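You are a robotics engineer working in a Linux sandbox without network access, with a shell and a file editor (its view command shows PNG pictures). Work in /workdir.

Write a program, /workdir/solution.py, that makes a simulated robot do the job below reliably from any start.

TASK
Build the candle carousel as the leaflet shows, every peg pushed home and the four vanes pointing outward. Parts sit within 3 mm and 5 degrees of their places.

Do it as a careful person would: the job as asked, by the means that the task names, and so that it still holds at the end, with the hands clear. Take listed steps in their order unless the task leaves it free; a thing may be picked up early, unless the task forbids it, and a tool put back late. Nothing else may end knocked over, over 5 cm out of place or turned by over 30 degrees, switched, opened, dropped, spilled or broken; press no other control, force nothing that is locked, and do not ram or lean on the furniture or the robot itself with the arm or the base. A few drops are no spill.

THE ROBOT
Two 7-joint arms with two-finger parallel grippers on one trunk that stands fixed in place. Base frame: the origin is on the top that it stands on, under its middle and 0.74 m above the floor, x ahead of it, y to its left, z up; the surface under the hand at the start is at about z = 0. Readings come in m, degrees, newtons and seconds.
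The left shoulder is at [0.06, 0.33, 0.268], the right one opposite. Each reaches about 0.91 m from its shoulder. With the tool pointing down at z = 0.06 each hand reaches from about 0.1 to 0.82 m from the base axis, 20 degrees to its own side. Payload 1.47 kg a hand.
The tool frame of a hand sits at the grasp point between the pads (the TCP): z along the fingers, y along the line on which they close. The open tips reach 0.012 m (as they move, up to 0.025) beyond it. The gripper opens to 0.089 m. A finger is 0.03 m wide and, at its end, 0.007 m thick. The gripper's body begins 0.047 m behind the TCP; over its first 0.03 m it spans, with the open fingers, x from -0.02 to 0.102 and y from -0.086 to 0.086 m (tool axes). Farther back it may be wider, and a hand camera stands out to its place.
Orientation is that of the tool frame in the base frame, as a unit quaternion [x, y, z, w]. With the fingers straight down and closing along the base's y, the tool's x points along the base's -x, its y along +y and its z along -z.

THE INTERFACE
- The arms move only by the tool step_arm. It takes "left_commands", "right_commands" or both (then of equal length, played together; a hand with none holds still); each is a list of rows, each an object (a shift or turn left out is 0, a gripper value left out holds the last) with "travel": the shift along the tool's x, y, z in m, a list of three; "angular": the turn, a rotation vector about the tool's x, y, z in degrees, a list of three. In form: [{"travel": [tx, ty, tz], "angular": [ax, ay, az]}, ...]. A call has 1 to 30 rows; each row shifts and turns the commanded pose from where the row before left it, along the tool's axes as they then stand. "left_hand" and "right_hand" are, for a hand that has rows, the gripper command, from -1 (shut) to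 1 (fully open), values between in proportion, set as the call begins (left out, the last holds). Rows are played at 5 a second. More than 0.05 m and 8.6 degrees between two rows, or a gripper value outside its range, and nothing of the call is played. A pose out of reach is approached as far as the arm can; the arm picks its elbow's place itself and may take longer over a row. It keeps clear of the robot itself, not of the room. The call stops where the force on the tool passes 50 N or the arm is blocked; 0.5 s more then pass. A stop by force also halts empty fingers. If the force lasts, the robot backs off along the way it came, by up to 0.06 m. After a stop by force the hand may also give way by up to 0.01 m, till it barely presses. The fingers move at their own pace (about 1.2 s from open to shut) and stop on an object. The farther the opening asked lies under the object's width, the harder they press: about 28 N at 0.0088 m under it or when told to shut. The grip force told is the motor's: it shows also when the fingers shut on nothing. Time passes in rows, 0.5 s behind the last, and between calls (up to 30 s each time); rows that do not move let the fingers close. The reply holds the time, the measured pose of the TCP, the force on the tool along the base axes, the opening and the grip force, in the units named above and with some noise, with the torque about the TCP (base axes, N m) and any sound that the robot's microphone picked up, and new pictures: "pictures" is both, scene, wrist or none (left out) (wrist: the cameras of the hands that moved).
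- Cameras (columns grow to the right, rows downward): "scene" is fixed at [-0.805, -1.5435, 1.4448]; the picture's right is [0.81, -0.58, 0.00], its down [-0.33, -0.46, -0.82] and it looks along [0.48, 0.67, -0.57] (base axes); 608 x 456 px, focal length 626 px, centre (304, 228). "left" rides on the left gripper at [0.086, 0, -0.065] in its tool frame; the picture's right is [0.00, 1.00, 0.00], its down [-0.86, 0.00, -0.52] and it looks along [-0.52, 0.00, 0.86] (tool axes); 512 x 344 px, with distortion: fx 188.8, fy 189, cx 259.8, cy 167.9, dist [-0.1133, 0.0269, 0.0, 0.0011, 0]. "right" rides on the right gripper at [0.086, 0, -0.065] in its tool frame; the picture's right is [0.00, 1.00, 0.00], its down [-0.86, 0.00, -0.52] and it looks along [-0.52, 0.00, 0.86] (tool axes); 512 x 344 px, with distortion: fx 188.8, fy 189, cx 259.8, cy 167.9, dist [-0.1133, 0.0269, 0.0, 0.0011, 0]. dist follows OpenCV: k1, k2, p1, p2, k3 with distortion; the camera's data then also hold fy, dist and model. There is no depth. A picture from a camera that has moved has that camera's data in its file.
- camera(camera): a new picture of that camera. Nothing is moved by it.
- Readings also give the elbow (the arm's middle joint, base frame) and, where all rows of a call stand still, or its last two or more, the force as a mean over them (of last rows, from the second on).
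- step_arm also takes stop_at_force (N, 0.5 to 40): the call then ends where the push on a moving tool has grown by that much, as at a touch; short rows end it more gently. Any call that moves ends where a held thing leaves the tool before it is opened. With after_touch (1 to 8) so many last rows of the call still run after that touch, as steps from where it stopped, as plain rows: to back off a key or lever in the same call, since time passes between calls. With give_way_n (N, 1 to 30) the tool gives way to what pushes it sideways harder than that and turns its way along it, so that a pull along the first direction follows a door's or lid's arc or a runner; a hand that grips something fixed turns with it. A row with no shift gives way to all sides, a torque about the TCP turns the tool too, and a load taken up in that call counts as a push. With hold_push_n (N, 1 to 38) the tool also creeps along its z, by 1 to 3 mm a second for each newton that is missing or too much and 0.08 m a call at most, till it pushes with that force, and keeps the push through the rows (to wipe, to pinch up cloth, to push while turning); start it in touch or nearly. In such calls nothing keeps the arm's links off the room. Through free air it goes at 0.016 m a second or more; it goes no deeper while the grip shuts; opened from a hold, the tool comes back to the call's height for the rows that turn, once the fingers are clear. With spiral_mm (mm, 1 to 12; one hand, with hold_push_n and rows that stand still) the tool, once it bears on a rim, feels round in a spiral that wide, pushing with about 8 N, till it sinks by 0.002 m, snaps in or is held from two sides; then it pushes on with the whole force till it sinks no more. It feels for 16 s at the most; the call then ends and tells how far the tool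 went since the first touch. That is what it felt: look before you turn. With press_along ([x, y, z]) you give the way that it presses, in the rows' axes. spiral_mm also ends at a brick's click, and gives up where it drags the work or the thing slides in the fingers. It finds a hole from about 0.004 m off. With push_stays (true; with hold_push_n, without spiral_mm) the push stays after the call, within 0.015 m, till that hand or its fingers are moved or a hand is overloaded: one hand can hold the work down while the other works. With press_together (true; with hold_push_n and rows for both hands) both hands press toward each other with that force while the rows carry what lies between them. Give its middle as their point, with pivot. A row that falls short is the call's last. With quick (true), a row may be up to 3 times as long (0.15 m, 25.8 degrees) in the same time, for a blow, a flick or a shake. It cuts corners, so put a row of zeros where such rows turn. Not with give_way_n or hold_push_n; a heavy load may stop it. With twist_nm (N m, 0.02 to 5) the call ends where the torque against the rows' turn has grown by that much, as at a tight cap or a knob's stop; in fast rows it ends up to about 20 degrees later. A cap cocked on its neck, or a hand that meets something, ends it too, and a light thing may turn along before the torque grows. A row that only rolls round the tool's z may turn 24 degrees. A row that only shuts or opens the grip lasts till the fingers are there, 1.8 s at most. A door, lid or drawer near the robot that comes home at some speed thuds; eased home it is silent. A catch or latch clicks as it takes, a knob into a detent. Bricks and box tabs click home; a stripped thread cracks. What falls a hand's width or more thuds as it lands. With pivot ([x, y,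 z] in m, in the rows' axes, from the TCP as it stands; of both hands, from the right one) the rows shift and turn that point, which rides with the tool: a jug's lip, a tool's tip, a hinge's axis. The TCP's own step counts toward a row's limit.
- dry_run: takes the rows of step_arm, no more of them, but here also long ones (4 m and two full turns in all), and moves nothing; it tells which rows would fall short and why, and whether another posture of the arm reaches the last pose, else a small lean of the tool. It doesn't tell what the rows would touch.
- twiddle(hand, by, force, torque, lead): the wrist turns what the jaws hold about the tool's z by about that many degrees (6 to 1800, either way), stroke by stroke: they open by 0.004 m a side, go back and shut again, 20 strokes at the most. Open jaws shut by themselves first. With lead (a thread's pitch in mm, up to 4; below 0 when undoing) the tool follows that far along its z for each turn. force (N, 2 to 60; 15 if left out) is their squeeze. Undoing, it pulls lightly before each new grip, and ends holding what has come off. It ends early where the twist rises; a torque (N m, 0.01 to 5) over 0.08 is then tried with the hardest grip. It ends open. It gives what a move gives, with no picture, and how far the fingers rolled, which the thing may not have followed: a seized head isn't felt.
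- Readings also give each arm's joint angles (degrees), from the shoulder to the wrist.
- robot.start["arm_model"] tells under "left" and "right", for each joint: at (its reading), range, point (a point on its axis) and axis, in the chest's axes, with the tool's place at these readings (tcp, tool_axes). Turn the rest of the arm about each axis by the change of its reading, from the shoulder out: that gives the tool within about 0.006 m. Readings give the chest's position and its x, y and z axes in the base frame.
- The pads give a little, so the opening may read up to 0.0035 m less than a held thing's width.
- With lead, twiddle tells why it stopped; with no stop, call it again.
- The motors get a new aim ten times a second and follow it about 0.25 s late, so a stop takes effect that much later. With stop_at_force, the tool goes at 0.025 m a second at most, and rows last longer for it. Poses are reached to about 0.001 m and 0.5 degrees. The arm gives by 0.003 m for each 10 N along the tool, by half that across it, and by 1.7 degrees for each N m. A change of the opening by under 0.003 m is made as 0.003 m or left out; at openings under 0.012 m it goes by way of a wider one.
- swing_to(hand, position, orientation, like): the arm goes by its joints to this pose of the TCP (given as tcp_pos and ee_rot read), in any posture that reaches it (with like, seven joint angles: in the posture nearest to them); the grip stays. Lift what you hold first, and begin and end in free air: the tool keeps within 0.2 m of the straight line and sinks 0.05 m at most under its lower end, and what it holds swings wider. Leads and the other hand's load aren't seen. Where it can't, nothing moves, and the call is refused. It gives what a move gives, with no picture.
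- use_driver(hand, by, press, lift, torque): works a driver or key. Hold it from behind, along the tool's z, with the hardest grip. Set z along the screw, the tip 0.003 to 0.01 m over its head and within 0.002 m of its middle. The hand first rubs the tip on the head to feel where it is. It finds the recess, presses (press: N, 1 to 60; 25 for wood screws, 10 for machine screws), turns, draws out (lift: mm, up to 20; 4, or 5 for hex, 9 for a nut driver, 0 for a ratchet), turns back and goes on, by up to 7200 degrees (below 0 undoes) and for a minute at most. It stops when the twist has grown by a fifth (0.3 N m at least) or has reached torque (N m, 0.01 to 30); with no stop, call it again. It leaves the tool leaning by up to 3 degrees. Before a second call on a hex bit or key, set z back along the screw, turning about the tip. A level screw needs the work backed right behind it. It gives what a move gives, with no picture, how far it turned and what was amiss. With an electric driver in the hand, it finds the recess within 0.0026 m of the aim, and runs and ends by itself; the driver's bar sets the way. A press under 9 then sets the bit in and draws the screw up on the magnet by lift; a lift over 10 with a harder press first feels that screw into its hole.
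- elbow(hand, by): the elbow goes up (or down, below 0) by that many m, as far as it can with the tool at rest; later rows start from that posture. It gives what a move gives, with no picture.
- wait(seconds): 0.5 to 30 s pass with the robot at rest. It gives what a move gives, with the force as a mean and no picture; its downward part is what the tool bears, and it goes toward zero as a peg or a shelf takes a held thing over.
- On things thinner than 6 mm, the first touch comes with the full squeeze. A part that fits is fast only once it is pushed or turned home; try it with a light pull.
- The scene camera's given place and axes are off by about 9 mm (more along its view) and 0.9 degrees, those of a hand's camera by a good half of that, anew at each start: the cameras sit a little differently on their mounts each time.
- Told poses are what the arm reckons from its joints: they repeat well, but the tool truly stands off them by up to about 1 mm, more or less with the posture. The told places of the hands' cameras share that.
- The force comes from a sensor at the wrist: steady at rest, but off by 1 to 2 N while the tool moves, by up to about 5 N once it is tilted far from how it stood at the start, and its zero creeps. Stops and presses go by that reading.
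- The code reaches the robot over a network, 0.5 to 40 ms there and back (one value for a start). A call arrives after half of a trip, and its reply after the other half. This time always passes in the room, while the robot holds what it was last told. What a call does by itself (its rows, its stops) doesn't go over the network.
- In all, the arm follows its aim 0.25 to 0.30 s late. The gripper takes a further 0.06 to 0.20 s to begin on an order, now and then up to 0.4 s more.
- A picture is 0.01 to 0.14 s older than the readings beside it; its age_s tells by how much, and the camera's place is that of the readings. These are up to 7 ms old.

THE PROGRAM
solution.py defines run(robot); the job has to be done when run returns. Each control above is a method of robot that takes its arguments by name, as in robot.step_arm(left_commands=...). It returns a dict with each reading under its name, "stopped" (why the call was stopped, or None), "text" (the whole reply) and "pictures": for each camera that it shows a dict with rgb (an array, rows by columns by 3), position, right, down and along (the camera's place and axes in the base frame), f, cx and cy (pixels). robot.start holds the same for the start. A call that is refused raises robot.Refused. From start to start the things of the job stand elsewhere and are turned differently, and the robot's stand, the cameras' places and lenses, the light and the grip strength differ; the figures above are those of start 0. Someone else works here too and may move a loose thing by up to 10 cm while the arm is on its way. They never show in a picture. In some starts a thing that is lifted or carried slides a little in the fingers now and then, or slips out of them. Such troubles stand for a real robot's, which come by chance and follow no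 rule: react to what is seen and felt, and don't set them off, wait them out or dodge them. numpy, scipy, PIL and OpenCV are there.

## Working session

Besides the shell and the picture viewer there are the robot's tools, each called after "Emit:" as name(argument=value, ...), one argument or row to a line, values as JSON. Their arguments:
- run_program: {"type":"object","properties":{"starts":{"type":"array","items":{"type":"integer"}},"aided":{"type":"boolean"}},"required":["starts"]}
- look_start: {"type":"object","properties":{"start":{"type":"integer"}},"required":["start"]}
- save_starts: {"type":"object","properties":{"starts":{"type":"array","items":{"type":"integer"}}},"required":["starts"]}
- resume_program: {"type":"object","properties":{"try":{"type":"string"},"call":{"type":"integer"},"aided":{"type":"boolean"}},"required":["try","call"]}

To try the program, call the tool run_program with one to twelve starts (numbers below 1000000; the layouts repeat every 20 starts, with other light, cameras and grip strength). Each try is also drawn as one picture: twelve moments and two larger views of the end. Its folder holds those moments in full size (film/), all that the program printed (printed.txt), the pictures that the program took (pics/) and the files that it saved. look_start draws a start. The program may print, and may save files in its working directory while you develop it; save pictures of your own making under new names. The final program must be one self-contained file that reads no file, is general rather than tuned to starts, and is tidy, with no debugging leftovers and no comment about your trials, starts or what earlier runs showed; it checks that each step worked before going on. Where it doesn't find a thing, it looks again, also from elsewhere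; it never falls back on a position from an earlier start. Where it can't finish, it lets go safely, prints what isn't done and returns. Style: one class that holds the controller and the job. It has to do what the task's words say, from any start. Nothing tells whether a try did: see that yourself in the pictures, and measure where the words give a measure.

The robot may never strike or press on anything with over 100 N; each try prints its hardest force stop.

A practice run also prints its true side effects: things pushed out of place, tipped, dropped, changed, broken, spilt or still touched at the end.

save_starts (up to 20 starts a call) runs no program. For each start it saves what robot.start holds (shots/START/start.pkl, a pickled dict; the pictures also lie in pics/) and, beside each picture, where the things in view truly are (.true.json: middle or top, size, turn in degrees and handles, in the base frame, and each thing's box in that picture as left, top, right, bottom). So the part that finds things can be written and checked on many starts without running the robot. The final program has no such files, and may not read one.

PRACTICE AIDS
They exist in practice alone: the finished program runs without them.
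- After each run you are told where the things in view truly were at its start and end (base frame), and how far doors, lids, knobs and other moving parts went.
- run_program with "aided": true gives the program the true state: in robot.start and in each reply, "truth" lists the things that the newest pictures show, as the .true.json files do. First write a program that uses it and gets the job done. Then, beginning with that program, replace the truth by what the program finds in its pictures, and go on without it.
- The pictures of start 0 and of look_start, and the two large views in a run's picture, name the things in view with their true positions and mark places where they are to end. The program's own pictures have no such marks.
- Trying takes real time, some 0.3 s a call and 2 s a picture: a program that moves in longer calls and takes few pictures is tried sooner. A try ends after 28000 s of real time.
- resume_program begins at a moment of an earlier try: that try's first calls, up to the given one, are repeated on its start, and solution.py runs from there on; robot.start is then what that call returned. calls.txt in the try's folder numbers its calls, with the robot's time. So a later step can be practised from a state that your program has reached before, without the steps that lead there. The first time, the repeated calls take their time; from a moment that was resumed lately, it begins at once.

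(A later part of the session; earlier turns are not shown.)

```bash
cd /workdir && cat src/f_plan.py && sed -n 1,330p src/g_job.py
```

```text
# ------------------------------------------------------------------ planning

BACK = 60.0
GRAZE = -0.7
WRIST_LENGTH = 270.0
HANDOVER_COST = 20.0


def bearings(hand, poses):
    """For tool poses: their tilt vectors, the yaw at which the wrist is centred, and the wrist's turn from there."""
    along = poses[:, :3, 2]
    tilts = unit(np.cross(-Z, along)) * np.degrees(np.arccos(np.clip(-along[:, 2:], -1, 1)))
    level = Rotation.from_rotvec(-tilts, degrees=True).apply(poses[:, :3, 0])
    centre = heading((poses[:, :3, 3] - WRIST_LENGTH * along - hand.shoulder).T) + 180 - 9 * hand.side
    return tilts, centre, wrap(heading(-level.T) - centre)


def strain(hand, poses):
    """How awkward tool poses are for an arm: tilted, at the end of the wrist's turn, too near or too far."""
    tilts, _, twist = bearings(hand, poses)
    reach = np.linalg.norm((poses[:, :3, 3] - WRIST_LENGTH * poses[:, :3, 2] - hand.shoulder)[:, :2], axis=1)
    return (np.linalg.norm(tilts, axis=1) / 20) ** 2 + (np.abs(twist) / 150) ** 2 + (np.maximum(np.abs(twist) - 135, 0) / 8) ** 2 \
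        + (np.maximum(210 - reach, 0) / 18) ** 2 + (np.maximum(reach - 420, 0) / 70) ** 2


def line(start, goal, pitch, angle):
    """Poses along the straight way to a goal, at most a pitch and an angle apart."""
    count = int(max(apart(start, goal) / (pitch, angle))) + 1
    twist = to_twist(inverse(start) @ goal)
    return [start @ from_twist(twist * (k + 1) / count) for k in range(count)]


def sweep(hand, start, goal, pitch, angle):
    """Like line, from the hand's present attitude, but turning the way round that the wrist can."""
    tilts, centre, twist = bearings(hand, np.array([start, goal]))
    if min(abs(twist[0]), abs(hand.roll)) > 125 and twist[0] * hand.roll * hand.side < 0:
        twist[0] -= 360 * np.sign(twist[0])
    a, b = np.c_[[start[:3, 3], goal[:3, 3]], tilts, centre + twist]
    count = int(max(np.linalg.norm((b - a)[:3]) / pitch, (np.linalg.norm((b - a)[3:6]) + abs(b[6] - a[6])) / angle)) + 1
    return [from_twist(way[:6]) @ turn("z", way[6]) @ DOWN for way in np.linspace(a, b, count + 1)[1:]]


def backed(pose, distance=BACK):
    return pose @ shift(z=-distance)


def withdrawal(pose):
    return [backed(pose, distance) for distance in (0, 12, 26, 42, BACK)]


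def bulk(opening, load=None):
    """Test points on a hand and on what it holds."""
    return np.vstack(hand_points(round(opening)) + ((carry(load.pose, load.model.points[::4]),) if load else ()))


def room(obstacles, poses, points):
    """Least distance between obstacles and points that ride through poses."""
    spots = np.vstack([carry(pose, points) for pose in poses])
    low, high = spots.min(0) - 30, spots.max(0) + 30
    least = 30.0
    for shape, pose in obstacles:
        middle = carry(pose, shape.middle)
        if np.linalg.norm(middle - middle.clip(low, high)) < shape.radius:
            least = min(least, clearance(shape, pose, spots).min())
    return least


def crowding(obstacles, poses, opening, least=0.8):
    """Cost of the hand's nearness to obstacles at poses, or None where the fingers have less than the least room."""
    tips, body = hand_points(opening)
    gap = room(obstacles, poses, tips)
    space = room(obstacles, poses, body) if gap > least else 0
    return 12 * np.exp(-gap / 2.2) + 12 * np.exp((4 - space) / 6) if space > 2 else None


def grasp_cost(obstacles, shape, pose, option):
    """Cost of closing on a part at option.pose, or None where there is no room; sets option.opening."""
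    width, costs = option.grasp.width + abs(option.grasp.skew) // 6, {}
    if room([(shape, pose)], [option.pose], hand_points(width + 3)[0]) < 0.5 \
            or crowding(obstacles, [option.pose], width, GRAZE) is None:
        return None
    way = withdrawal(option.pose)
    for extra, cost in ((18, 0), (12, 2), (8, 5)):
        opening = max(width + extra, 13)
        if cost < min(costs.values(), default=np.inf) and crowding([(shape, pose)], way, opening) is not None:
            crowded = crowding(obstacles, way, opening, GRAZE)
            costs.update({} if crowded is None else {opening: cost + crowded})
    option.opening = min(costs, key=costs.get, default=None)
    return costs.get(option.opening)


def grasp_options(thing, grasps, floor=-np.inf):
    """All tool poses for grasps of a thing, but those that take the hand under a floor level."""
    pose = thing.pose
    if thing.kind.folds == ROUND:
        pose = pose @ turn("z", heading(pose[2, :3] if 20 < lean(pose) < 160 else pose[0, :3]))
    for grasp in grasps:
        poses = pose @ thing.kind.symmetries @ grasp.pose
        lowest = (poses[:, 2, :3] @ hand_corners(grasp.width + 8).T).min(1) + poses[:, 2, 3]
        yield grasp, poses[lowest > floor]


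def least_prospect(grasp):
    """The least that it can cost to go on from a grasp to a seat."""
    return (HANDOVER_COST + 6) * grasp.handovers or (lean(grasp.hold @ DOWN) / 20) ** 2


def cheapest(options, *tests, patience=4000):
    """An option of about the least cost.  Each test adds to the cost or rules it out, and is run only when needed."""
    heap = [(option.cost, k, 0) for k, option in enumerate(options)]
    heapq.heapify(heap)
    while heap and patience > 0:
        _, k, passed = heapq.heappop(heap)
        if passed == len(tests):
            return options[k]
        extra = tests[passed](options[k])
        if extra is None:
            patience -= 5 ** passed
        else:
            options[k].cost += extra
            heapq.heappush(heap, (options[k].cost - 1.5 * (passed + 1), k, passed + 1))
    return None


# ------------------------------------------------------------------ the job

Setback = RuntimeError
MOST_SETBACKS = 25
MOST_TRUINGS = 3
# Camera places (x, y to the hand's own side) and yaws from which the whole board is seen.
SURVEY = [(230, 170, 0), (300, 0, 90), (330, 200, 180), (330, 230, 270)]
SECOND_SURVEY = [(200, 60, 45), (300, 150, 135), (380, 100, 215), (230, 260, 290)]


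class CarouselBuilder:
    """Controls the two arms and builds the carousel."""

    def __init__(self, robot):
        self.robot = robot
        self.hands = [Record(name=name, side=side, shoulder=np.array([60, 330 * side, 268]), mount=MOUNT,
                             offset=np.eye(4), load=None, grasp=None, tries=0, calibrated=False)
                      for name, side in (("left", 1), ("right", -1))]
        self.things, self.mishaps, self.prospects = [], [], {}
        self.surveys = self.setbacks = self.truings = 0
        self.random = np.random.default_rng(0)
        self.note(robot.start)

    # -------------------------------------------------------------- moving

    def note(self, reply):
        for hand in self.hands:
            if hand.name + "_tcp_pos" in reply:
                hand.told = shift(*1000 * np.array(reply[hand.name + "_tcp_pos"]))
                hand.told[:3, :3] = Rotation.from_quat(reply[hand.name + "_ee_rot"]).as_matrix()
                hand.pose = hand.told @ hand.offset
                hand.force = np.array(reply.get(hand.name + "_mean force", reply[hand.name + "_ft_force"]), float)
                hand.opening = 1000 * reply[hand.name + "_gripper_width"]
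                hand.roll = reply[hand.name + "_joint angles"][6]

    def other(self, hand):
        return self.hands[hand is self.hands[0]]

    @staticmethod
    def rows(hand, poses):
        told = [hand.told] + [pose @ inverse(hand.offset) for pose in poses]
        twists = [to_twist(inverse(a) @ b) for a, b in zip(told, told[1:])]
        return [{"travel": (twist[:3] / 1000).tolist(), "angular": twist[3:].tolist()} for twist in twists]

    def play(self, hand, poses, rest=1, **options):
        """Takes the tool through poses and lets it rest for some rows."""
        rows = self.rows(hand, poses) + [{"travel": [0, 0, 0]}] * rest
        for first in range(0, len(rows), 30):
            reply = self.robot.step_arm(**{hand.name + "_commands": rows[first:first + 30]}, **options)
            self.note(reply)
            if "left the tool" in (reply["stopped"] or ""):
                hand.load = None
            if reply["stopped"] or "leant on" in reply["text"]:
                self.mishaps.append((hand, hand.pose))
                raise Setback(f"the {hand.name} arm: {reply['stopped'] or 'it brushed against something'}")
        if hand.load and hand.opening < hand.grasp.width / 2 - 1:
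            raise Setback(f"the {hand.load.kind.name} has left the fingers")
        return reply

    def follow(self, hand, poses, **options):
        self.play(hand, poses, **options)
        if (apart(hand.pose, poses[-1]) > (8, 4)).any():
            raise Setback(f"the {hand.name} hand fell short of its aim")

    def glide(self, hand, goal, pitch=20, **options):
        self.follow(hand, line(hand.pose, goal, pitch, 6), **options)

    def settle(self, hand, goal, tip=np.zeros(3)):
        """Brings the tool to a pose as exactly as the arm can, above all a point that rides with it.

        The arm moves by whole millimetres, so a point close under the tool is aimed more finely by tilting.
        """
        if (apart(hand.pose, goal) > (2, 0.6)).any():
            self.glide(hand, goal, 10, rest=2)
        for _ in range(7):
            miss, lever = carry(goal, tip) - carry(hand.pose, tip), hand.pose[:3, :3] @ tip
            if max(np.hypot(*miss[:2]), abs(miss[2])) > 0.7:
                step = shift(*0.7 * miss) @ hand.pose
            elif np.hypot(*miss[:2]) > 0.22 and -70 < lever[2] < -20:
                tilt = np.degrees(np.cross(Z, miss) / lever[2])
                step = hand.pose @ turn(tilt @ hand.pose[:3, :3], 0.7)
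            else:
                break
            self.play(hand, [step], rest=2)

    def press(self, hand, goal, pitch):
        """Moves toward a pose till something resists."""
        with contextlib.suppress(Setback):
            self.glide(hand, goal, pitch, stop_at_force=4)

    def grip(self, hand, opening):
        self.play(hand, [], **{hand.name + "_hand": float(np.clip(2 * opening / WIDE_OPEN - 1, -1, 1))})

    def other_hand_things(self, hand):
        """The other hand and its load, as things that stand in the room."""
        other = self.other(hand)
        solids = hand_solids(other.opening, BODY) + ([(other.load.model, other.load.pose)] if other.load else [])
        return [Record(model=shape, pose=other.pose @ pose, held=False) for shape, pose in solids]

    def obstacles(self, hand=None, but=None):
        """What a hand has to keep clear of; without a hand, what stands on the table."""
        things = self.things + (self.other_hand_things(hand) if hand else [])
        return [(STAND, np.eye(4))] + [(BEYOND, board.pose) for board in self.all("board")] + \
               [(thing.model, thing.pose) for thing in things if thing is not but]

    def route(self, hand, goal, obstacles, opening, load=None):
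        """Legs up, across and down to a goal, at the lowest height that clears everything; or None."""
        points = bulk(opening, load)
        for height in np.arange(max(hand.pose[2, 3], goal[2, 3], 0 if load else 250), 480, 25):
            start, end = (shift(z=height - pose[2, 3]) @ pose for pose in (hand.pose, goal))
            if room(obstacles, [start] + sweep(hand, start, end, 20, 10), points) > 18:
                return (start, end, goal) if room(obstacles, line(end, goal, 15, 10), points) > 0.8 else None
        return None

    def can_follow(self, hand, poses, alone=False):
        """Whether the arm can go through poses; alone, if the other arm made way."""
        text = self.robot.dry_run(**{hand.name + "_commands": self.rows(hand, poses)})["text"]
        return "every row is in reach" in text or alone and "the other arm" in text

    def reaches(self, hand, corners, *more, alone=False):
        """Whether the arm can follow a route and go on through more poses."""
        return corners is not None and self.can_follow(
            hand, [corners[0], *sweep(hand, *corners[:2], 200, 35), corners[2], *more], alone)

    def come_out(self, hand):
        """Takes a low hand to where it can rise straight up, which it cannot close to its own shoulder."""
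        steps = itertools.product((0, 40, 80), (0, 40, -40, 80, -80), (0, 40, 80))
        for step in sorted(steps, key=np.linalg.norm):
            out = shift(*step) @ hand.pose
            top = shift(z=max(300 - out[2, 3], 0)) @ out
            way = line(hand.pose, out, 10, 10) + line(out, top, 15, 10)
            if (not any(step) or room(self.obstacles(hand), way, bulk(hand.opening, hand.load)) > 4) \
                    and self.can_follow(hand, [out, top]):
                return any(step) and self.glide(hand, out, 12)
        return None

    def travel(self, hand, goal):
        corners = self.route(hand, goal, self.obstacles(hand), hand.opening, hand.load)
        if corners is None:
            raise Setback(f"the {hand.name} hand has no free way")
        start, end, goal = corners
        if apart(hand.pose, start)[0] > 3:
            self.glide(hand, start, 30)
        self.follow(hand, sweep(hand, hand.pose, end, 36 if hand.load else 46, 8))
        if apart(hand.pose, goal)[0] > 1:
            self.glide(hand, goal, 30)

    def park(self, hand):
        """Takes a hand out of the other's way; one with a load stays over the table."""
        x, y = (300, 340) if hand.load else (230, 440)
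        goal = shift(x, y * hand.side, 390) @ turn("z", 130 * hand.side) @ DOWN
        if apart(hand.pose, goal)[0] > 20:
            self.travel(hand, goal)

    # -------------------------------------------------------------- looking

    def look(self, hand):
        """A picture from a hand's camera.  Its told place also tells the tool's pose better than the joints do."""
        picture = self.play(hand, [], pictures="wrist")["pictures"][hand.name]
        camera = shift(*1000 * np.array(picture["position"]))
        camera[:3, :3] = np.array([picture["right"], picture["down"], picture["along"]]).T
        hand.pose = rigid(camera) @ inverse(MOUNT)
        hand.offset = inverse(hand.told) @ hand.pose
        lens = (picture["f"], picture["fy"], picture["cx"], picture["cy"], *picture["dist"])
        return make_view(picture["rgb"], lens, hand.pose, hand, hand.opening)

    def look_open(self, hand):
        """A picture with the fingers out of the way, where there is room for that."""
        if crowding(self.obstacles(hand), [hand.pose], WIDE_OPEN, 6) is not None:
            self.grip(hand, WIDE_OPEN)
        return self.look(hand)

    def all(self, name):
        return [thing for thing in self.things if thing.kind.name == name]

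    def survey(self):
        """Looks over the whole board with the free hands and brings every thing's pose up to date."""
        views = []
        for hand in self.hands:
            if not hand.load:
                self.park(self.other(hand))
                for x, y, yaw in (SURVEY, SECOND_SURVEY)[self.surveys % 2]:
                    camera = shift(x, y * hand.side, 355) @ turn("z", yaw * hand.side) @ turn("y", 15) @ DOWN
                    self.travel(hand, camera @ shift(*-MOUNT[:3, 3]))
                    views.append(self.look_open(hand) if hand.opening < 80 else self.look(hand))
        self.surveys += 1
        self.find_board_and_base(views)
        self.find_parts(views)

    def find_board_and_base(self, views):
        """Finds the two large things and calibrates the cameras on them."""
        parts = [thing for thing in self.things if thing.kind.name in ORDER]
        mounts = [free_mount(hand) for hand in self.hands if not hand.calibrated]
        kind = KINDS["board"]
        for pose in [board.pose for board in self.all("board")] + sum(guesses(views, [], kind, (320, 0), 130), [])[:3]:
            board = make_thing(kind, pose)
            for slot in mounts:
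                slot.holder.mount = MOUNT
            fit(views, [board] + parts, [free(board, kind.spread)] + mounts, (14, 10, 7, 5, 3, 2) if mounts else (7, 4, 2))
            if board.score > 0.5:
                break
        else:
            raise Setback("the board is not in sight")
        former, kind = self.all("base"), KINDS["base"]
        base = former and try_pose(views, [board] + parts, kind, former[0].pose)
        if not convincing(base):
            base = search(views, [board], kind, board.pose[:3, 3], np.array([200, 350]))
        if not convincing(base):
            raise Setback("the base is not in sight")
        if former:
            base.pose = min((base.pose @ half for half in turns("z", 0, 180)), key=lambda pose: apart(pose, former[0].pose)[1])
        for part in parts:
            if part.home:
                part.pose = base.pose @ inverse(former[0].pose) @ part.pose
        self.things = [board, base] + parts
        fit(views, self.things, [free(board, board.kind.spread), free(base, kind.spread, riders=self.mounted())]
            + mounts + [free_view(view) for view in views], (3, 2, 1.5))
        base.surveyed = base.pose
        for hand in self.hands:
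            hand.calibrated = True

    def find_parts(self, views):
        """Keeps the parts that are where they were, and looks for the rest: in racks and seats, then everywhere."""
        board, doubtful = self.things[0], []
        for thing in self.things[2:]:
            others = [other for other in self.things if other is not thing]
            some = best_views(views, others, thing, 4)
            again = try_pose(some, others, thing.kind, thing.pose, (4, 2.5, 1.5), thing.kind.near)
            if thing.kind.name == "hub" and not self.mounted("vane"):
                again = among_twins(some, others, again)
            if convincing(again):
                thing.pose = again.pose
            else:
                self.things = others
                doubtful += [thing] * (again.shown < 25 or again.score > 0.3 and again.colour > 0.55)
        for kind in (KINDS[name] for name in ORDER):
            if kind.name == "vane":
                self.find_rotor(views)
            for rack in kind.racks:
                self.look_into(views, kind, board.pose @ rack, (board.pose @ rack)[:3, 3], (3, 2, 1.5))
            for seat in self.free_seats(kind):
                self.look_into(views, kind, seat.pose, seat.foot, (8, 5, 3, 2, 1.5))
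            self.things += [thing for thing in doubtful if thing.kind is kind and self.is_new(thing)][:self.missing(kind)]
            for thing in self.all(kind.name):
                thing.home = self.is_seated(thing)
        for kind in (KINDS[name] for name in ("hub", "yoke", "spindle", "vane", "pillar", "candle")):
            while self.missing(kind) and self.admit(search(
                    views, self.things, kind, board.pose[:3, 3] - (80, 0, 0), np.array([240, 420]))):
                self.things[-1].home = self.is_seated(self.things[-1])

    def look_into(self, views, kind, pose, foot, reaches):
        """Looks for a missing part in a rack or seat."""
        if self.missing(kind):
            some = best_views(views, self.things, make_thing(kind, pose), 4)
            self.admit(try_pose(some, self.things, kind, pose, reaches, np.maximum(kind.play, (1, 1, 0.7, 3, 3, 3)), foot))

    def find_rotor(self, views):
        """Makes the mounted hub's turn agree with its vanes, and looks all round it if it seems to have none."""
        kind = KINDS["vane"]
        for hub in self.mounted("hub"):
            if all(apart(vane.pose, hub.pose)[0] > 45 for vane in self.all("vane")) and self.missing(kind):
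                poses = [hub.pose @ spin @ kind.seats[0] for spin in turns("z", *range(0, 360, 6))]
                pose = max(poses, key=lambda pose: weigh(views, self.things, make_thing(kind, pose)))
                self.look_into(views, kind, pose, pose[:3, 3], (8, 5, 3, 2, 1.5))
            blades = [complex(*carry(inverse(hub.pose) @ vane.pose, vane.model.middle)[:2])
                      for vane in self.all("vane") if apart(vane.pose, hub.pose)[0] < 45]
            hub.pose = hub.pose @ turn("z", np.angle(sum(blade ** 4 for blade in blades), True) / 4)

    def missing(self, kind):
        held = [hand for hand in self.hands if hand.load and hand.load.kind is kind]
        return max(kind.count - len(self.all(kind.name)) - len(held), 0)

    def is_new(self, thing):
        middle = carry(thing.pose, thing.model.middle)
        return all(np.linalg.norm(carry(twin.pose, twin.model.middle) - middle) > 10 for twin in self.all(thing.kind.name))

    def admit(self, thing):
        """Adds a find to the things if the pictures bear it out, it is not known yet and it rests on something."""
        if convincing(thing) and self.is_new(thing) and room(self.obstacles(), [thing.pose], thing.model.points) < 3:
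            self.things.append(thing)
            return True
        return False

    def sight_load(self, hand, view):
        """Measures how a part sits in the fingers: as it was gripped, unless it is seen to have slid down or swung."""
        load, site = hand.load, carry(hand.gripped, hand.site)
        downward = turn("y", heading(-hand.pose[2, 2::-2]))

        def attempt(pose, slide=0, swing=0, spread=(0.8, 0.5, 6, 1, 6, 1), reaches=(7, 4, 2.5, 1.5)):
            moved = shift(*site + slide * downward[:3, 2]) @ turn("y", swing) @ shift(*-site) @ pose
            trial = make_thing(load.kind, moved, True)
            fit([view], self.things + [trial], [free(trial, spread, site, hand.gripped, axes=downward)], reaches)
            weigh([view], self.things, trial)
            return trial

        def worth(trial):
            return trial.score * min(trial.colour, 0.75)

        steady = attempt(hand.gripped, spread=(0.5, 0.3, 0.7, 0.4, 0.5, 0.5), reaches=(3, 2, 1.5))
        best = attempt(hand.gripped)
        if not convincing(best):
            best = max((attempt(hand.gripped, slide, swing) for slide in (0, 15) for swing in (-45, -22, 0, 22, 45)), key=worth)
        for _ in range(4):
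            rival = max((attempt(best.pose, *move) for move in ((-6, 0), (7, 0), (0, -10), (0, 10))), key=worth)
            if worth(rival) < worth(best) + 0.025:
                break
            best = rival
        if convincing(steady) and worth(steady) > worth(best) - 0.06:
            load.pose = steady.pose
        elif convincing(best):
            load.pose = hand.gripped = best.pose
        else:
            raise Setback(f"the {load.kind.name} is not seen in the fingers")

    def sight_carousel(self, view, extra=()):
        """Measures where the base, the spindle and the rotor stand for one picture."""
        base, scene, mounted = self.things[1], self.things + list(extra), self.mounted()
        tower = [(thing, inverse(base.pose) @ thing.pose) for thing in mounted if thing.kind.name != "candle"]
        fit([view], scene, [free(base, (4, 4, 1, 0.3, 0.3, 2), prior=base.surveyed, riders=self.mounted("candle"))],
            (6, 4, 2.5, 1.5))
        if base.shown > 60 and base.score < 0.4:
            raise Setback("the base is not where it was")
        for thing, place in tower:
            thing.pose = base.pose @ place
        for spindle in self.mounted("spindle"):
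            self.sight_seated(view, scene, spindle)
        for hub in self.mounted("hub"):
            seat = self.nearest_seat(hub.kind, hub.pose)
```

```bash
cd /workdir && sed -n 331,782p src/g_job.py
```

```text
            fit([view], scene, [free(hub, hub.kind.play, prior=seat.pose, riders=self.mounted("vane"))], (8, 5, 3, 2, 1.5))
            if hub.shown > 60 and hub.score < 0.3:
                raise Setback("the hub is not where it was")

    def sight_seated(self, view, scene, thing):
        seat = self.nearest_seat(thing.kind, thing.pose)
        fit([view], scene, [free(thing, thing.kind.play, seat.foot, seat.pose)], (8, 5, 3, 2, 1.5))

    # -------------------------------------------------------------- seats

    def mounted(self, *names):
        return [thing for thing in self.things if thing.home and thing.kind.name in (names or ORDER)]

    def seats(self, kind):
        """A kind's seats: on the base, or on the mounted hub for vanes."""
        parents = self.mounted("hub") if kind.name == "vane" else self.all("base")
        return [Record(pose=parent.pose @ seat, foot=carry(parent.pose, seat[:3, 3])) for parent in parents for seat in kind.seats]

    def free_seats(self, kind):
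        taken = [self.nearest_seat(kind, thing.pose) for thing in self.all(kind.name) if thing.home]
        return [seat for seat in self.seats(kind) if all(np.linalg.norm(seat.foot - other.foot) > 1 for other in taken)]

    def nearest_seat(self, kind, pose):
        options = [Record(pose=seat.pose @ symmetry, foot=seat.foot) for seat in self.seats(kind) for symmetry in kind.symmetries]
        return min(options, key=lambda seat: np.linalg.norm((seat.pose - pose) * (30, 30, 30, 1)), default=None)

    def is_seated(self, thing, proud=2.5):
        """Whether a part is in a seat, standing proud by no more than so much."""
        seat = self.nearest_seat(thing.kind, thing.pose)
        if seat is None:
            return False
        error = to_twist(shift(*-seat.foot) @ thing.pose @ inverse(seat.pose) @ shift(*seat.foot))
        sway = 3 + 0.04 * thing.kind.seats[0][2, 3]
        return np.hypot(*error[:2]) < sway and -2.5 < error[2] < proud and lean(inverse(seat.pose) @ thing.pose) < 8

    def undone(self):
        """The steps that are still open, in the leaflet's order."""
        return [name for name in ORDER if sum(thing.home for thing in self.all(name)) < KINDS[name].count]

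    # -------------------------------------------------------------- planning

    def whim(self, count=None):
        """A little chance in the costs after setbacks, so that a new try differs from the last."""
        return self.random.random(count) * min(self.setbacks, 5)

    def toil(self, hand, poses):
        """The cost of tool poses: their strain, their likeness to those that went wrong before, and some chance."""
        misses = [np.linalg.norm((poses - pose) * (150, 150, 150, 0.5), axis=(1, 2))
                  for other, pose in self.mishaps if other is hand]
        return strain(hand, poses) + sum(40 * np.exp(-miss / 50) for miss in misses) + self.whim(len(poses))

    def plan_seating(self, hand, load, grasp, but=None):
        """The best tool pose for setting a held part into a free seat, or None."""
        kind, obstacles, options = load.kind, self.obstacles(but=but), []
        if grasp.handovers:
            return None
        seats = self.free_seats(kind)
        waiting = [thing.pose[:2, 3] for thing in self.all("vane") if not thing.home and thing is not but]
        hindrances = [sum(100 * np.exp(-np.linalg.norm(carry(seat.pose, kind.model.middle)[:2] - place) / 60)
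                          for place in waiting) for seat in seats]
        for seat, hindrance in zip(seats, hindrances):
            poses = seat.pose @ kind.symmetries @ inverse(load.pose)
            if kind.name == "vane":
                costs = self.toil(hand, poses) + hindrance - min(hindrances)
            else:
                outward = (seat.foot - self.things[1].pose[:3, 3]) * (1, 1, 0)
                costs = self.toil(hand, poses) - 3 * poses[:, :3, 0] @ outward / max(np.linalg.norm(outward), 20)
            options += [Record(pose=pose, cost=cost) for pose, cost in zip(poses, costs) if pose[2, 2] < -0.15]

        def has_room(option):
            hover = shift(z=kind.entry + kind.hover) @ option.pose
            way = withdrawal(option.pose) + line(option.pose, hover, 15, 10) + [hover @ shift(y=kind.aside)]
            return crowding(obstacles, way, grasp.width + 8, -1.5)

        def in_reach(option):
            hover = shift(z=kind.entry + kind.hover) @ option.pose
            corners = self.route(hand, hover @ shift(y=kind.aside), obstacles, grasp.width, load)
            return 0 if self.reaches(hand, corners, hover, option.pose, backed(option.pose), alone=True) else None

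        return cheapest(options, has_room, in_reach, patience=250)

    def plan_taking_over(self, giver, load, grasp, *tests, but=None):
        """The other hand's best grasp on a held part, with its pose in the giver's frame; or None."""
        solids = hand_solids(grasp.width + 8, BODY)
        grasps = [other for other in load.kind.grasps if other.handovers == max(grasp.handovers - 1, 0) and not other.skew]
        options = [Record(hand=self.other(giver), grasp=other, pose=pose, cost=HANDOVER_COST + other.cost
                          + least_prospect(other) + (max(lean(pose) - 90, 0) / 30) ** 2 + self.whim())
                   for other, poses in grasp_options(load, grasps) for pose in poses if lean(pose) > 60]
        return cheapest(options, lambda option: grasp_cost(solids, load.model, load.pose, option),
                        lambda option: self.prospect(option, load.kind, but), *tests, patience=3000 if tests else 100)

    def prospect(self, option, kind, but):
        """How much more than its least prospect it costs to go on from a grasp to a seat; None if there is no way."""
        hand, grasp = option.hand, option.grasp
        if (hand.name, id(grasp)) not in self.prospects:
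            load = make_thing(kind, inverse(grasp.hold), True)
            plan = self.plan_taking_over(hand, load, grasp, but=but) if grasp.handovers else \
                self.plan_seating(hand, load, grasp, but)
            self.prospects[hand.name, id(grasp)] = plan and max(plan.cost + 3 - least_prospect(grasp), 0)
        return self.prospects[hand.name, id(grasp)]

    def plan_pick(self, kind):
        """The best hand and grasp for the next step.  Parts near the carousel go first, before it hems them in."""
        loose = [thing for thing in self.all(kind.name) if not thing.home]
        loose.sort(key=lambda thing: apart(thing.pose, self.things[1].pose)[0] + 10 * self.whim())
        return next(filter(None, map(self.plan_grasp, loose)), None)

    def plan_grasp(self, thing):
        """The best hand and grasp for a loose part, or None."""
        kind, options, obstacles = thing.kind, [], self.obstacles(but=thing)
        self.prospects = {}
        floor = carry(thing.pose, thing.model.points)[:, 2].min()
        for grasp, poses in grasp_options(thing, kind.grasps, floor):
            poses = poses[poses[:, 2, 2] < -0.35]
            for hand in self.hands if len(poses) else ():
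                options += [Record(hand=hand, thing=thing, grasp=grasp, pose=pose,
                                   cost=grasp.cost + least_prospect(grasp) + cost)
                            for pose, cost in zip(poses, self.toil(hand, poses))]

        def in_reach(option):
            corners = self.route(option.hand, backed(option.pose), self.obstacles(), option.opening)
            return 0 if self.reaches(option.hand, corners, option.pose, shift(z=BACK) @ option.pose) else None

        return cheapest(options, lambda option: grasp_cost(obstacles, kind.model, thing.pose, option),
                        lambda option: self.prospect(option, kind, thing), in_reach, patience=6000)

    def plan_meeting(self, giver, taking):
        """The giver's pose at which both arms can hand a part over."""
        taker, options = self.other(giver), []
        across = unit(taking.pose[:3, 2] - Z) * giver.side
        frame = np.eye(4)
        frame[:3, 1] = across
        frame[:3, 2] = -unit(np.cross(across, np.cross(taking.pose[:3, 2] + Z + 0.01 * X, across)))
        frame[:3, 0] = np.cross(frame[:3, 1], frame[:3, 2])
        for x, height, yaw, spin in itertools.product((330, 400), (330, 390), (-25, 0, 25), range(-180, 180, 20)):
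            pose = shift(x, 0, height) @ turn("z", yaw) @ turn("y", spin) @ inverse(frame)
            cost = self.toil(giver, pose[None]) + self.toil(taker, (pose @ taking.pose)[None])
            options.append(Record(pose=pose, cost=cost[0]))
        obstacles = self.obstacles()

        def has_room(option):
            poses = withdrawal(option.pose) + withdrawal(option.pose @ taking.pose)
            load = carry(giver.load.pose, giver.load.model.points[::4])
            return crowding(obstacles, poses, WIDE_OPEN, 20) if room(obstacles, [option.pose], load) > 20 else None

        def in_reach(option):
            meet = option.pose @ taking.pose
            corners = self.route(giver, option.pose, obstacles, giver.opening, giver.load)
            return 0 if self.reaches(giver, corners, backed(option.pose)) and \
                self.reaches(taker, self.route(taker, backed(meet), obstacles, taking.opening), meet, alone=True) else None

        return cheapest(options, has_room, in_reach, patience=500)

    # -------------------------------------------------------------- handling

    def take(self, hand, thing, plan, others):
        """Looks at a part from close by, closes the hand on it and checks the grip."""
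        name, hold = thing.kind.name, inverse(thing.pose) @ plan.pose
        site = carry(hold @ inverse(plan.grasp.pose), plan.grasp.site)
        self.grip(hand, plan.opening)
        self.travel(hand, backed(plan.pose))
        for _ in range(3):
            view = self.look_open(hand)
            seen = try_pose([view], others, thing.kind, thing.pose, (8, 5, 3, 2, 1.5), thing.kind.near,
                            carry(thing.pose, site))
            twin = seen if thing.home else among_twins([view], others, seen)
            if convincing(twin) and twin.score > seen.score + 0.08 and apart(twin.pose, thing.pose)[1] > 12:
                thing.pose = twin.pose
                raise Setback(f"the {name} lies otherwise than it seemed")
            if not convincing(seen):
                self.things = [other for other in self.things if other is not thing]
                self.mishaps.append((hand, plan.pose))
                raise Setback(f"the {name} is not where it was")
            thing.pose, before = seen.pose, plan.pose
            plan.pose = thing.pose @ hold
            if (apart(before, plan.pose) < (5, 4)).all():
                break
            self.glide(hand, backed(plan.pose))
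        self.grip(hand, plan.opening)
        self.glide(hand, backed(plan.pose, 20), stop_at_force=8)
        self.settle(hand, backed(plan.pose, 20))
        try:
            self.glide(hand, plan.pose, 3, stop_at_force=6)
            self.settle(hand, plan.pose)
        except Setback:
            if apart(hand.pose, plan.pose)[0] > 4:
                raise
            self.play(hand, [backed(hand.pose, 1.2)])
        self.grip(hand, 0)
        if not -4 < hand.opening - plan.grasp.width < 2.5:
            found = hand.opening
            self.mishaps.append((hand, plan.pose))
            self.grip(hand, plan.opening)
            self.glide(hand, backed(hand.pose))
            raise Setback(f"the fingers closed to {found:.1f} mm on the {name}")
        slip = from_twist(to_twist(inverse(hand.pose) @ plan.pose) * (1, 0, 1, 0, 1, 0))
        hand.gripped, hand.site = slip @ inverse(plan.grasp.hold) @ plan.grasp.pose @ inverse(hold), site
        hand.load, hand.grasp, hand.tries = make_thing(thing.kind, hand.gripped, True), plan.grasp, 0

    def let_go(self, hand):
        """Opens the fingers a little and draws the hand back; gives the part as it was left."""
        thing = make_thing(hand.load.kind, hand.pose @ hand.load.pose)
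        hand.load = None
        self.grip(hand, max(hand.grasp.width + 9, 13))
        self.glide(hand, backed(hand.pose), 8)
        return thing

    def pick(self, kind):
        """Lifts a part, and puts it back if it does not sit in the fingers as meant.

        A vane that stands proud in the hub is pushed home instead, for it would take the rotor along.
        """
        for hand in self.hands:
            self.park(hand)
        plan = self.plan_pick(kind)
        if plan is None:
            raise Setback(f"no {kind.name} is in sight that a hand can take")
        hand, others = plan.hand, [thing for thing in self.things if thing is not plan.thing]
        self.take(hand, plan.thing, plan, others)
        self.things, start = others, hand.pose
        if kind.name == "vane" and self.is_seated(plan.thing, kind.entry - 1):
            target = self.nearest_seat(kind, plan.thing.pose).pose
            self.press(hand, shift(z=(target - plan.thing.pose)[2, 3] - 3) @ start, 1)
            return self.leave(hand, target)
        self.glide(hand, shift(z=20) @ start, 4)
        self.glide(hand, shift(z=BACK) @ start, 12)
        try:
            self.sight_load(hand, self.look(hand))
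        except Setback:
            self.mishaps.append((hand, start))
            if hand.load:
                self.press(hand, start, 3)
                self.let_go(hand)
            raise
        return self.come_out(hand)

    def hand_over(self, giver, taking):
        taker = self.other(giver)
        meeting = self.plan_meeting(giver, taking)
        if meeting is None:
            raise Setback(f"the hands cannot meet over the {giver.load.kind.name}")
        self.travel(giver, meeting.pose)
        self.sight_load(giver, self.look(giver))

        def in_reach(option):
            meet = giver.pose @ option.pose
            return 0 if self.reaches(taker, self.route(taker, backed(meet), self.obstacles(taker), option.opening), meet) else None

        taking = self.plan_taking_over(giver, giver.load, giver.grasp, in_reach)
        if taking is None:
            raise Setback(f"the {taker.name} hand cannot take the {giver.load.kind.name} over")
        taking.pose = giver.pose @ taking.pose
        thing = make_thing(giver.load.kind, giver.pose @ giver.load.pose)
        self.take(taker, thing, taking, self.things + self.other_hand_things(taker)[:-1])
        self.let_go(giver)
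        self.park(giver)

    def feed(self, hand, goal, entry, radius, to_bottom):
        """Lowers a held part by feel till it is well engaged; where it bears on a rim, pecks round for the hole.

        The camera errs mostly along its line of sight.  So the pecks reach farther that way,
        and the height of the first touch tells where to centre them.
        """
        lowest = carry(goal @ hand.load.pose, hand.load.model.points)
        tip = carry(inverse(goal), lowest[lowest[:, 2] < lowest[:, 2].min() + 0.7].mean(0))
        sight = goal[:3, :3] @ (hand.mount[:3, 3] - tip)
        angles = sorted(np.linspace(0, 360, round(10 * radius), endpoint=False), key=lambda angle: abs(wrap(angle, 180)))
        ring = [(angle, radius) for angle in angles] + [(0, side * (radius + 0.6 * k)) for k in (1, 2, 3) for side in (1, -1)]
        pecks = [np.zeros(3)] + [carry(turn("z", heading(sight) + angle), length * X) for angle, length in ring]

        def sink(floor):
            zero, push, side = hand.force, np.zeros(3), 0
            while True:
                height = (carry(hand.pose, tip) - carry(goal, tip))[2]
                if height < floor or push[2] > min((1.2 if height > entry - 2 else 3) + side, 6):
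                    return height, push[2], side
                step = 1 if min(abs(height - entry - 1), height) < 3 else 2
                self.play(hand, [shift(*np.clip(0.2 * push[:2], -0.6, 0.6) * (side > 1), -step) @ hand.pose], rest=2)
                push = hand.force - zero
                side = np.hypot(*push[:2])

        self.glide(hand, shift(z=entry + 5.5) @ goal, 10, rest=2)
        height, push, _ = sink(entry + 2.2)
        height, centre = height + 2 * (push > 1), None
        while pecks:
            self.settle(hand, shift(*pecks.pop(0) + height * Z) @ goal, tip)
            height, push, side = sink(-4 if to_bottom else 0)
            if height < min(entry - 3, 11):
                self.play(hand, [shift(z=max(push - 1, 0) / 3) @ hand.pose])
                return push > 2 or not to_bottom
            if centre is None and abs(height - entry) < 4 and side < 1:
                centre = (height - entry + 0.2) * sight * (1, 1, 0) / max(sight[2], 60)
                pecks = [centre + peck for peck in [np.zeros(3)] + pecks if np.linalg.norm(centre + peck) > 0.3]
            self.play(hand, [shift(z=2 + push / 3) @ hand.pose])
            height += 2
        return False

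    def seat(self, hand, plan):
        """Lines a held part up with its seat by sight, lowers it in by feel and leaves it there."""
        load, kind = hand.load, hand.load.kind
        target, lift = plan.pose @ load.pose, shift(z=kind.entry + kind.hover)
        self.travel(hand, lift @ plan.pose @ shift(y=kind.aside))
        for radius in (0.6, 1.2, 1.9):
            for _ in range(3):
                view = self.look(hand)
                self.sight_load(hand, view)
                self.sight_carousel(view, [load])
                seat = self.nearest_seat(kind, target)
                target, goal = seat.pose, seat.pose @ inverse(load.pose)
                if (apart(hand.pose, lift @ goal @ shift(y=kind.aside)) < (3, 1.5)).all():
                    break
                self.glide(hand, lift @ goal @ shift(y=kind.aside), 10)
            stages = [(goal, kind.entry, radius, True)]
            if kind.name in ("yoke", "hub"):
                tip = carry(self.all("spindle")[0].pose, (0, 0, 180))
                threaded = shift(*(tip - seat.foot)[:2], kind.entry - 8) @ goal
                stages = [(threaded, 8, radius, False), (goal, kind.entry - 10, radius, True)]
                self.glide(hand, shift(z=8 + kind.hover) @ threaded, 10)
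            if all(self.feed(hand, *stage) for stage in stages):
                break
            self.glide(hand, shift(z=(lift @ goal - hand.pose)[2, 3]) @ hand.pose, 4)
            self.glide(hand, lift @ goal @ shift(y=kind.aside), 10)
        else:
            raise Setback(f"the {kind.name} does not go into its seat")
        self.leave(hand, target)

    def leave(self, hand, target):
        """Lets go of a part in its seat and checks that it is home."""
        kind, thing = hand.load.kind, self.let_go(hand)
        self.things.append(thing)
        view = self.look_open(hand)
        self.sight_carousel(view)
        seat = self.nearest_seat(kind, target)
        fit([view], self.things, [free(thing, (1, 1, 5, 4, 4, 10), seat.foot, seat.pose)], (8, 5, 3, 2, 1.5))
        weigh([view], self.things[:-1], thing)
        thing.home = convincing(thing) and self.is_seated(thing)
        if not thing.home:
            raise Setback(f"the {kind.name} is not home")
        self.sight_seated(view, self.things, thing)

    def set_down(self, hand):
        """Puts a held part on a free spot of the felt, well away from the carousel."""
        load, (board, base), obstacles, options = hand.load, self.things[:2], self.obstacles(), []
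        points = bulk(hand.grasp.width + 9, load)
        for x, y, yaw in itertools.product(range(-120, 121, 30), range(-300, 301, 30), range(0, 360, 45)):
            pose = board.pose @ shift(x, y) @ turn("z", yaw) @ DOWN
            pose = shift(z=FELT_LEVEL + 16 - carry(pose, points)[:, 2].min()) @ pose
            cost = self.toil(hand, pose[None])[0] + (x / 80) ** 2 + (y / 250) ** 2 + 600 / apart(footprint(pose), base.pose)[0]
            options.append(Record(pose=pose, cost=cost))

        def has_room(option):
            return 0 if room(obstacles, line(shift(z=2 * BACK) @ option.pose, option.pose, 30, 1), points) > 15.5 else None

        def in_reach(option):
            corners = self.route(hand, shift(z=2 * BACK) @ option.pose, obstacles, hand.opening, load)
            return 0 if self.reaches(hand, corners, option.pose) else None

        plan = cheapest(options, has_room, in_reach)
        if plan is None:
            raise Setback(f"there is no room to put the {load.kind.name} down")
        self.travel(hand, shift(z=2 * BACK) @ plan.pose)
        self.press(hand, shift(z=-22) @ plan.pose, 2)
        self.let_go(hand)

    def deliver(self, hand):
        """Takes a held part one step nearer to its seat.  After some failures it is put down, to be taken anew."""
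        name, self.prospects = hand.load.kind.name, {}
        self.park(self.other(hand))
        hand.tries += 1
        if hand.tries <= 3 and self.undone()[0] == name:
            self.sight_load(hand, self.look(hand))
            seating = self.plan_seating(hand, hand.load, hand.grasp)
            if seating:
                return self.seat(hand, seating)
            taking = self.plan_taking_over(hand, hand.load, hand.grasp)
            if taking:
                return self.hand_over(hand, taking)
        self.set_down(hand)
        raise Setback(f"the {name} had to be put down")

    def true_rotor(self):
        """Moves the hub back if the rotor has turned or the tower leans; tells whether that was needed."""
        hub = self.all("hub")[0]
        correction = footprint(self.nearest_seat(hub.kind, hub.pose).pose) @ inverse(footprint(hub.pose))
        blades = [carry(vane.pose, vane.model.middle) for vane in self.all("vane")]
        if np.linalg.norm(carry(correction, blades) - blades, axis=1).max() < 2 or self.truings == MOST_TRUINGS:
            return False
        self.truings += 1
        for hand in self.hands:
            self.park(hand)
        hub.home = False
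        plan = self.plan_grasp(hub)
        hub.home = True
        if plan is None or plan.grasp.handovers:
            return False
        self.take(plan.hand, hub, plan, [thing for thing in self.things if thing is not hub])
        try:
            goal = correction @ plan.hand.pose
            self.follow(plan.hand, line(plan.hand.pose, goal, 1, 1))
            self.settle(plan.hand, goal)
        finally:
            self.let_go(plan.hand)
        return True

    # -------------------------------------------------------------- the whole job

    def recover(self):
        """Finds out what the hands still hold, and takes them clear: empty ones back the way they came."""
        for hand in self.hands:
            if hand.load and hand.opening < hand.grasp.width / 2 - 1:
                hand.load = None
        for hand in sorted(self.hands, key=lambda hand: bool(hand.load)):
            tips = hand_points(round(hand.opening))[0]
            if not hand.load and room(self.obstacles(hand), [hand.pose], tips) < 25:
                self.play(hand, line(hand.pose, backed(hand.pose), 10, 6))
            if hand.pose[2, 3] < 260:
                self.come_out(hand)
                self.play(hand, line(hand.pose, shift(z=260 - hand.pose[2, 3]) @ hand.pose, 12, 6))

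    def attempt(self):
        """Looks at how things stand and does what is open; tells whether there was nothing left to do."""
        self.recover()
        self.survey()
        if not self.undone():
            return not self.true_rotor()
        while self.undone():
            holder = next((hand for hand in self.hands if hand.load), None)
            if holder:
                self.deliver(holder)
            else:
                self.pick(KINDS[self.undone()[0]])
        return False

    def build(self):
        troubles, done = (Setback, self.robot.Refused, np.linalg.LinAlgError), False
        while not done and self.setbacks < MOST_SETBACKS:
            try:
                done = self.attempt()
            except troubles as why:
                print(f"Setback: {why}.")
                self.setbacks += 1
        for hand in self.hands:
            with contextlib.suppress(*troubles):
                self.recover()
                if hand.load:
                    self.set_down(hand)
                self.park(hand)
        print("Not done: " + ", ".join(self.undone()) + "." if self.undone() else "The carousel is built.")


def run(robot):
    CarouselBuilder(robot).build()
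```

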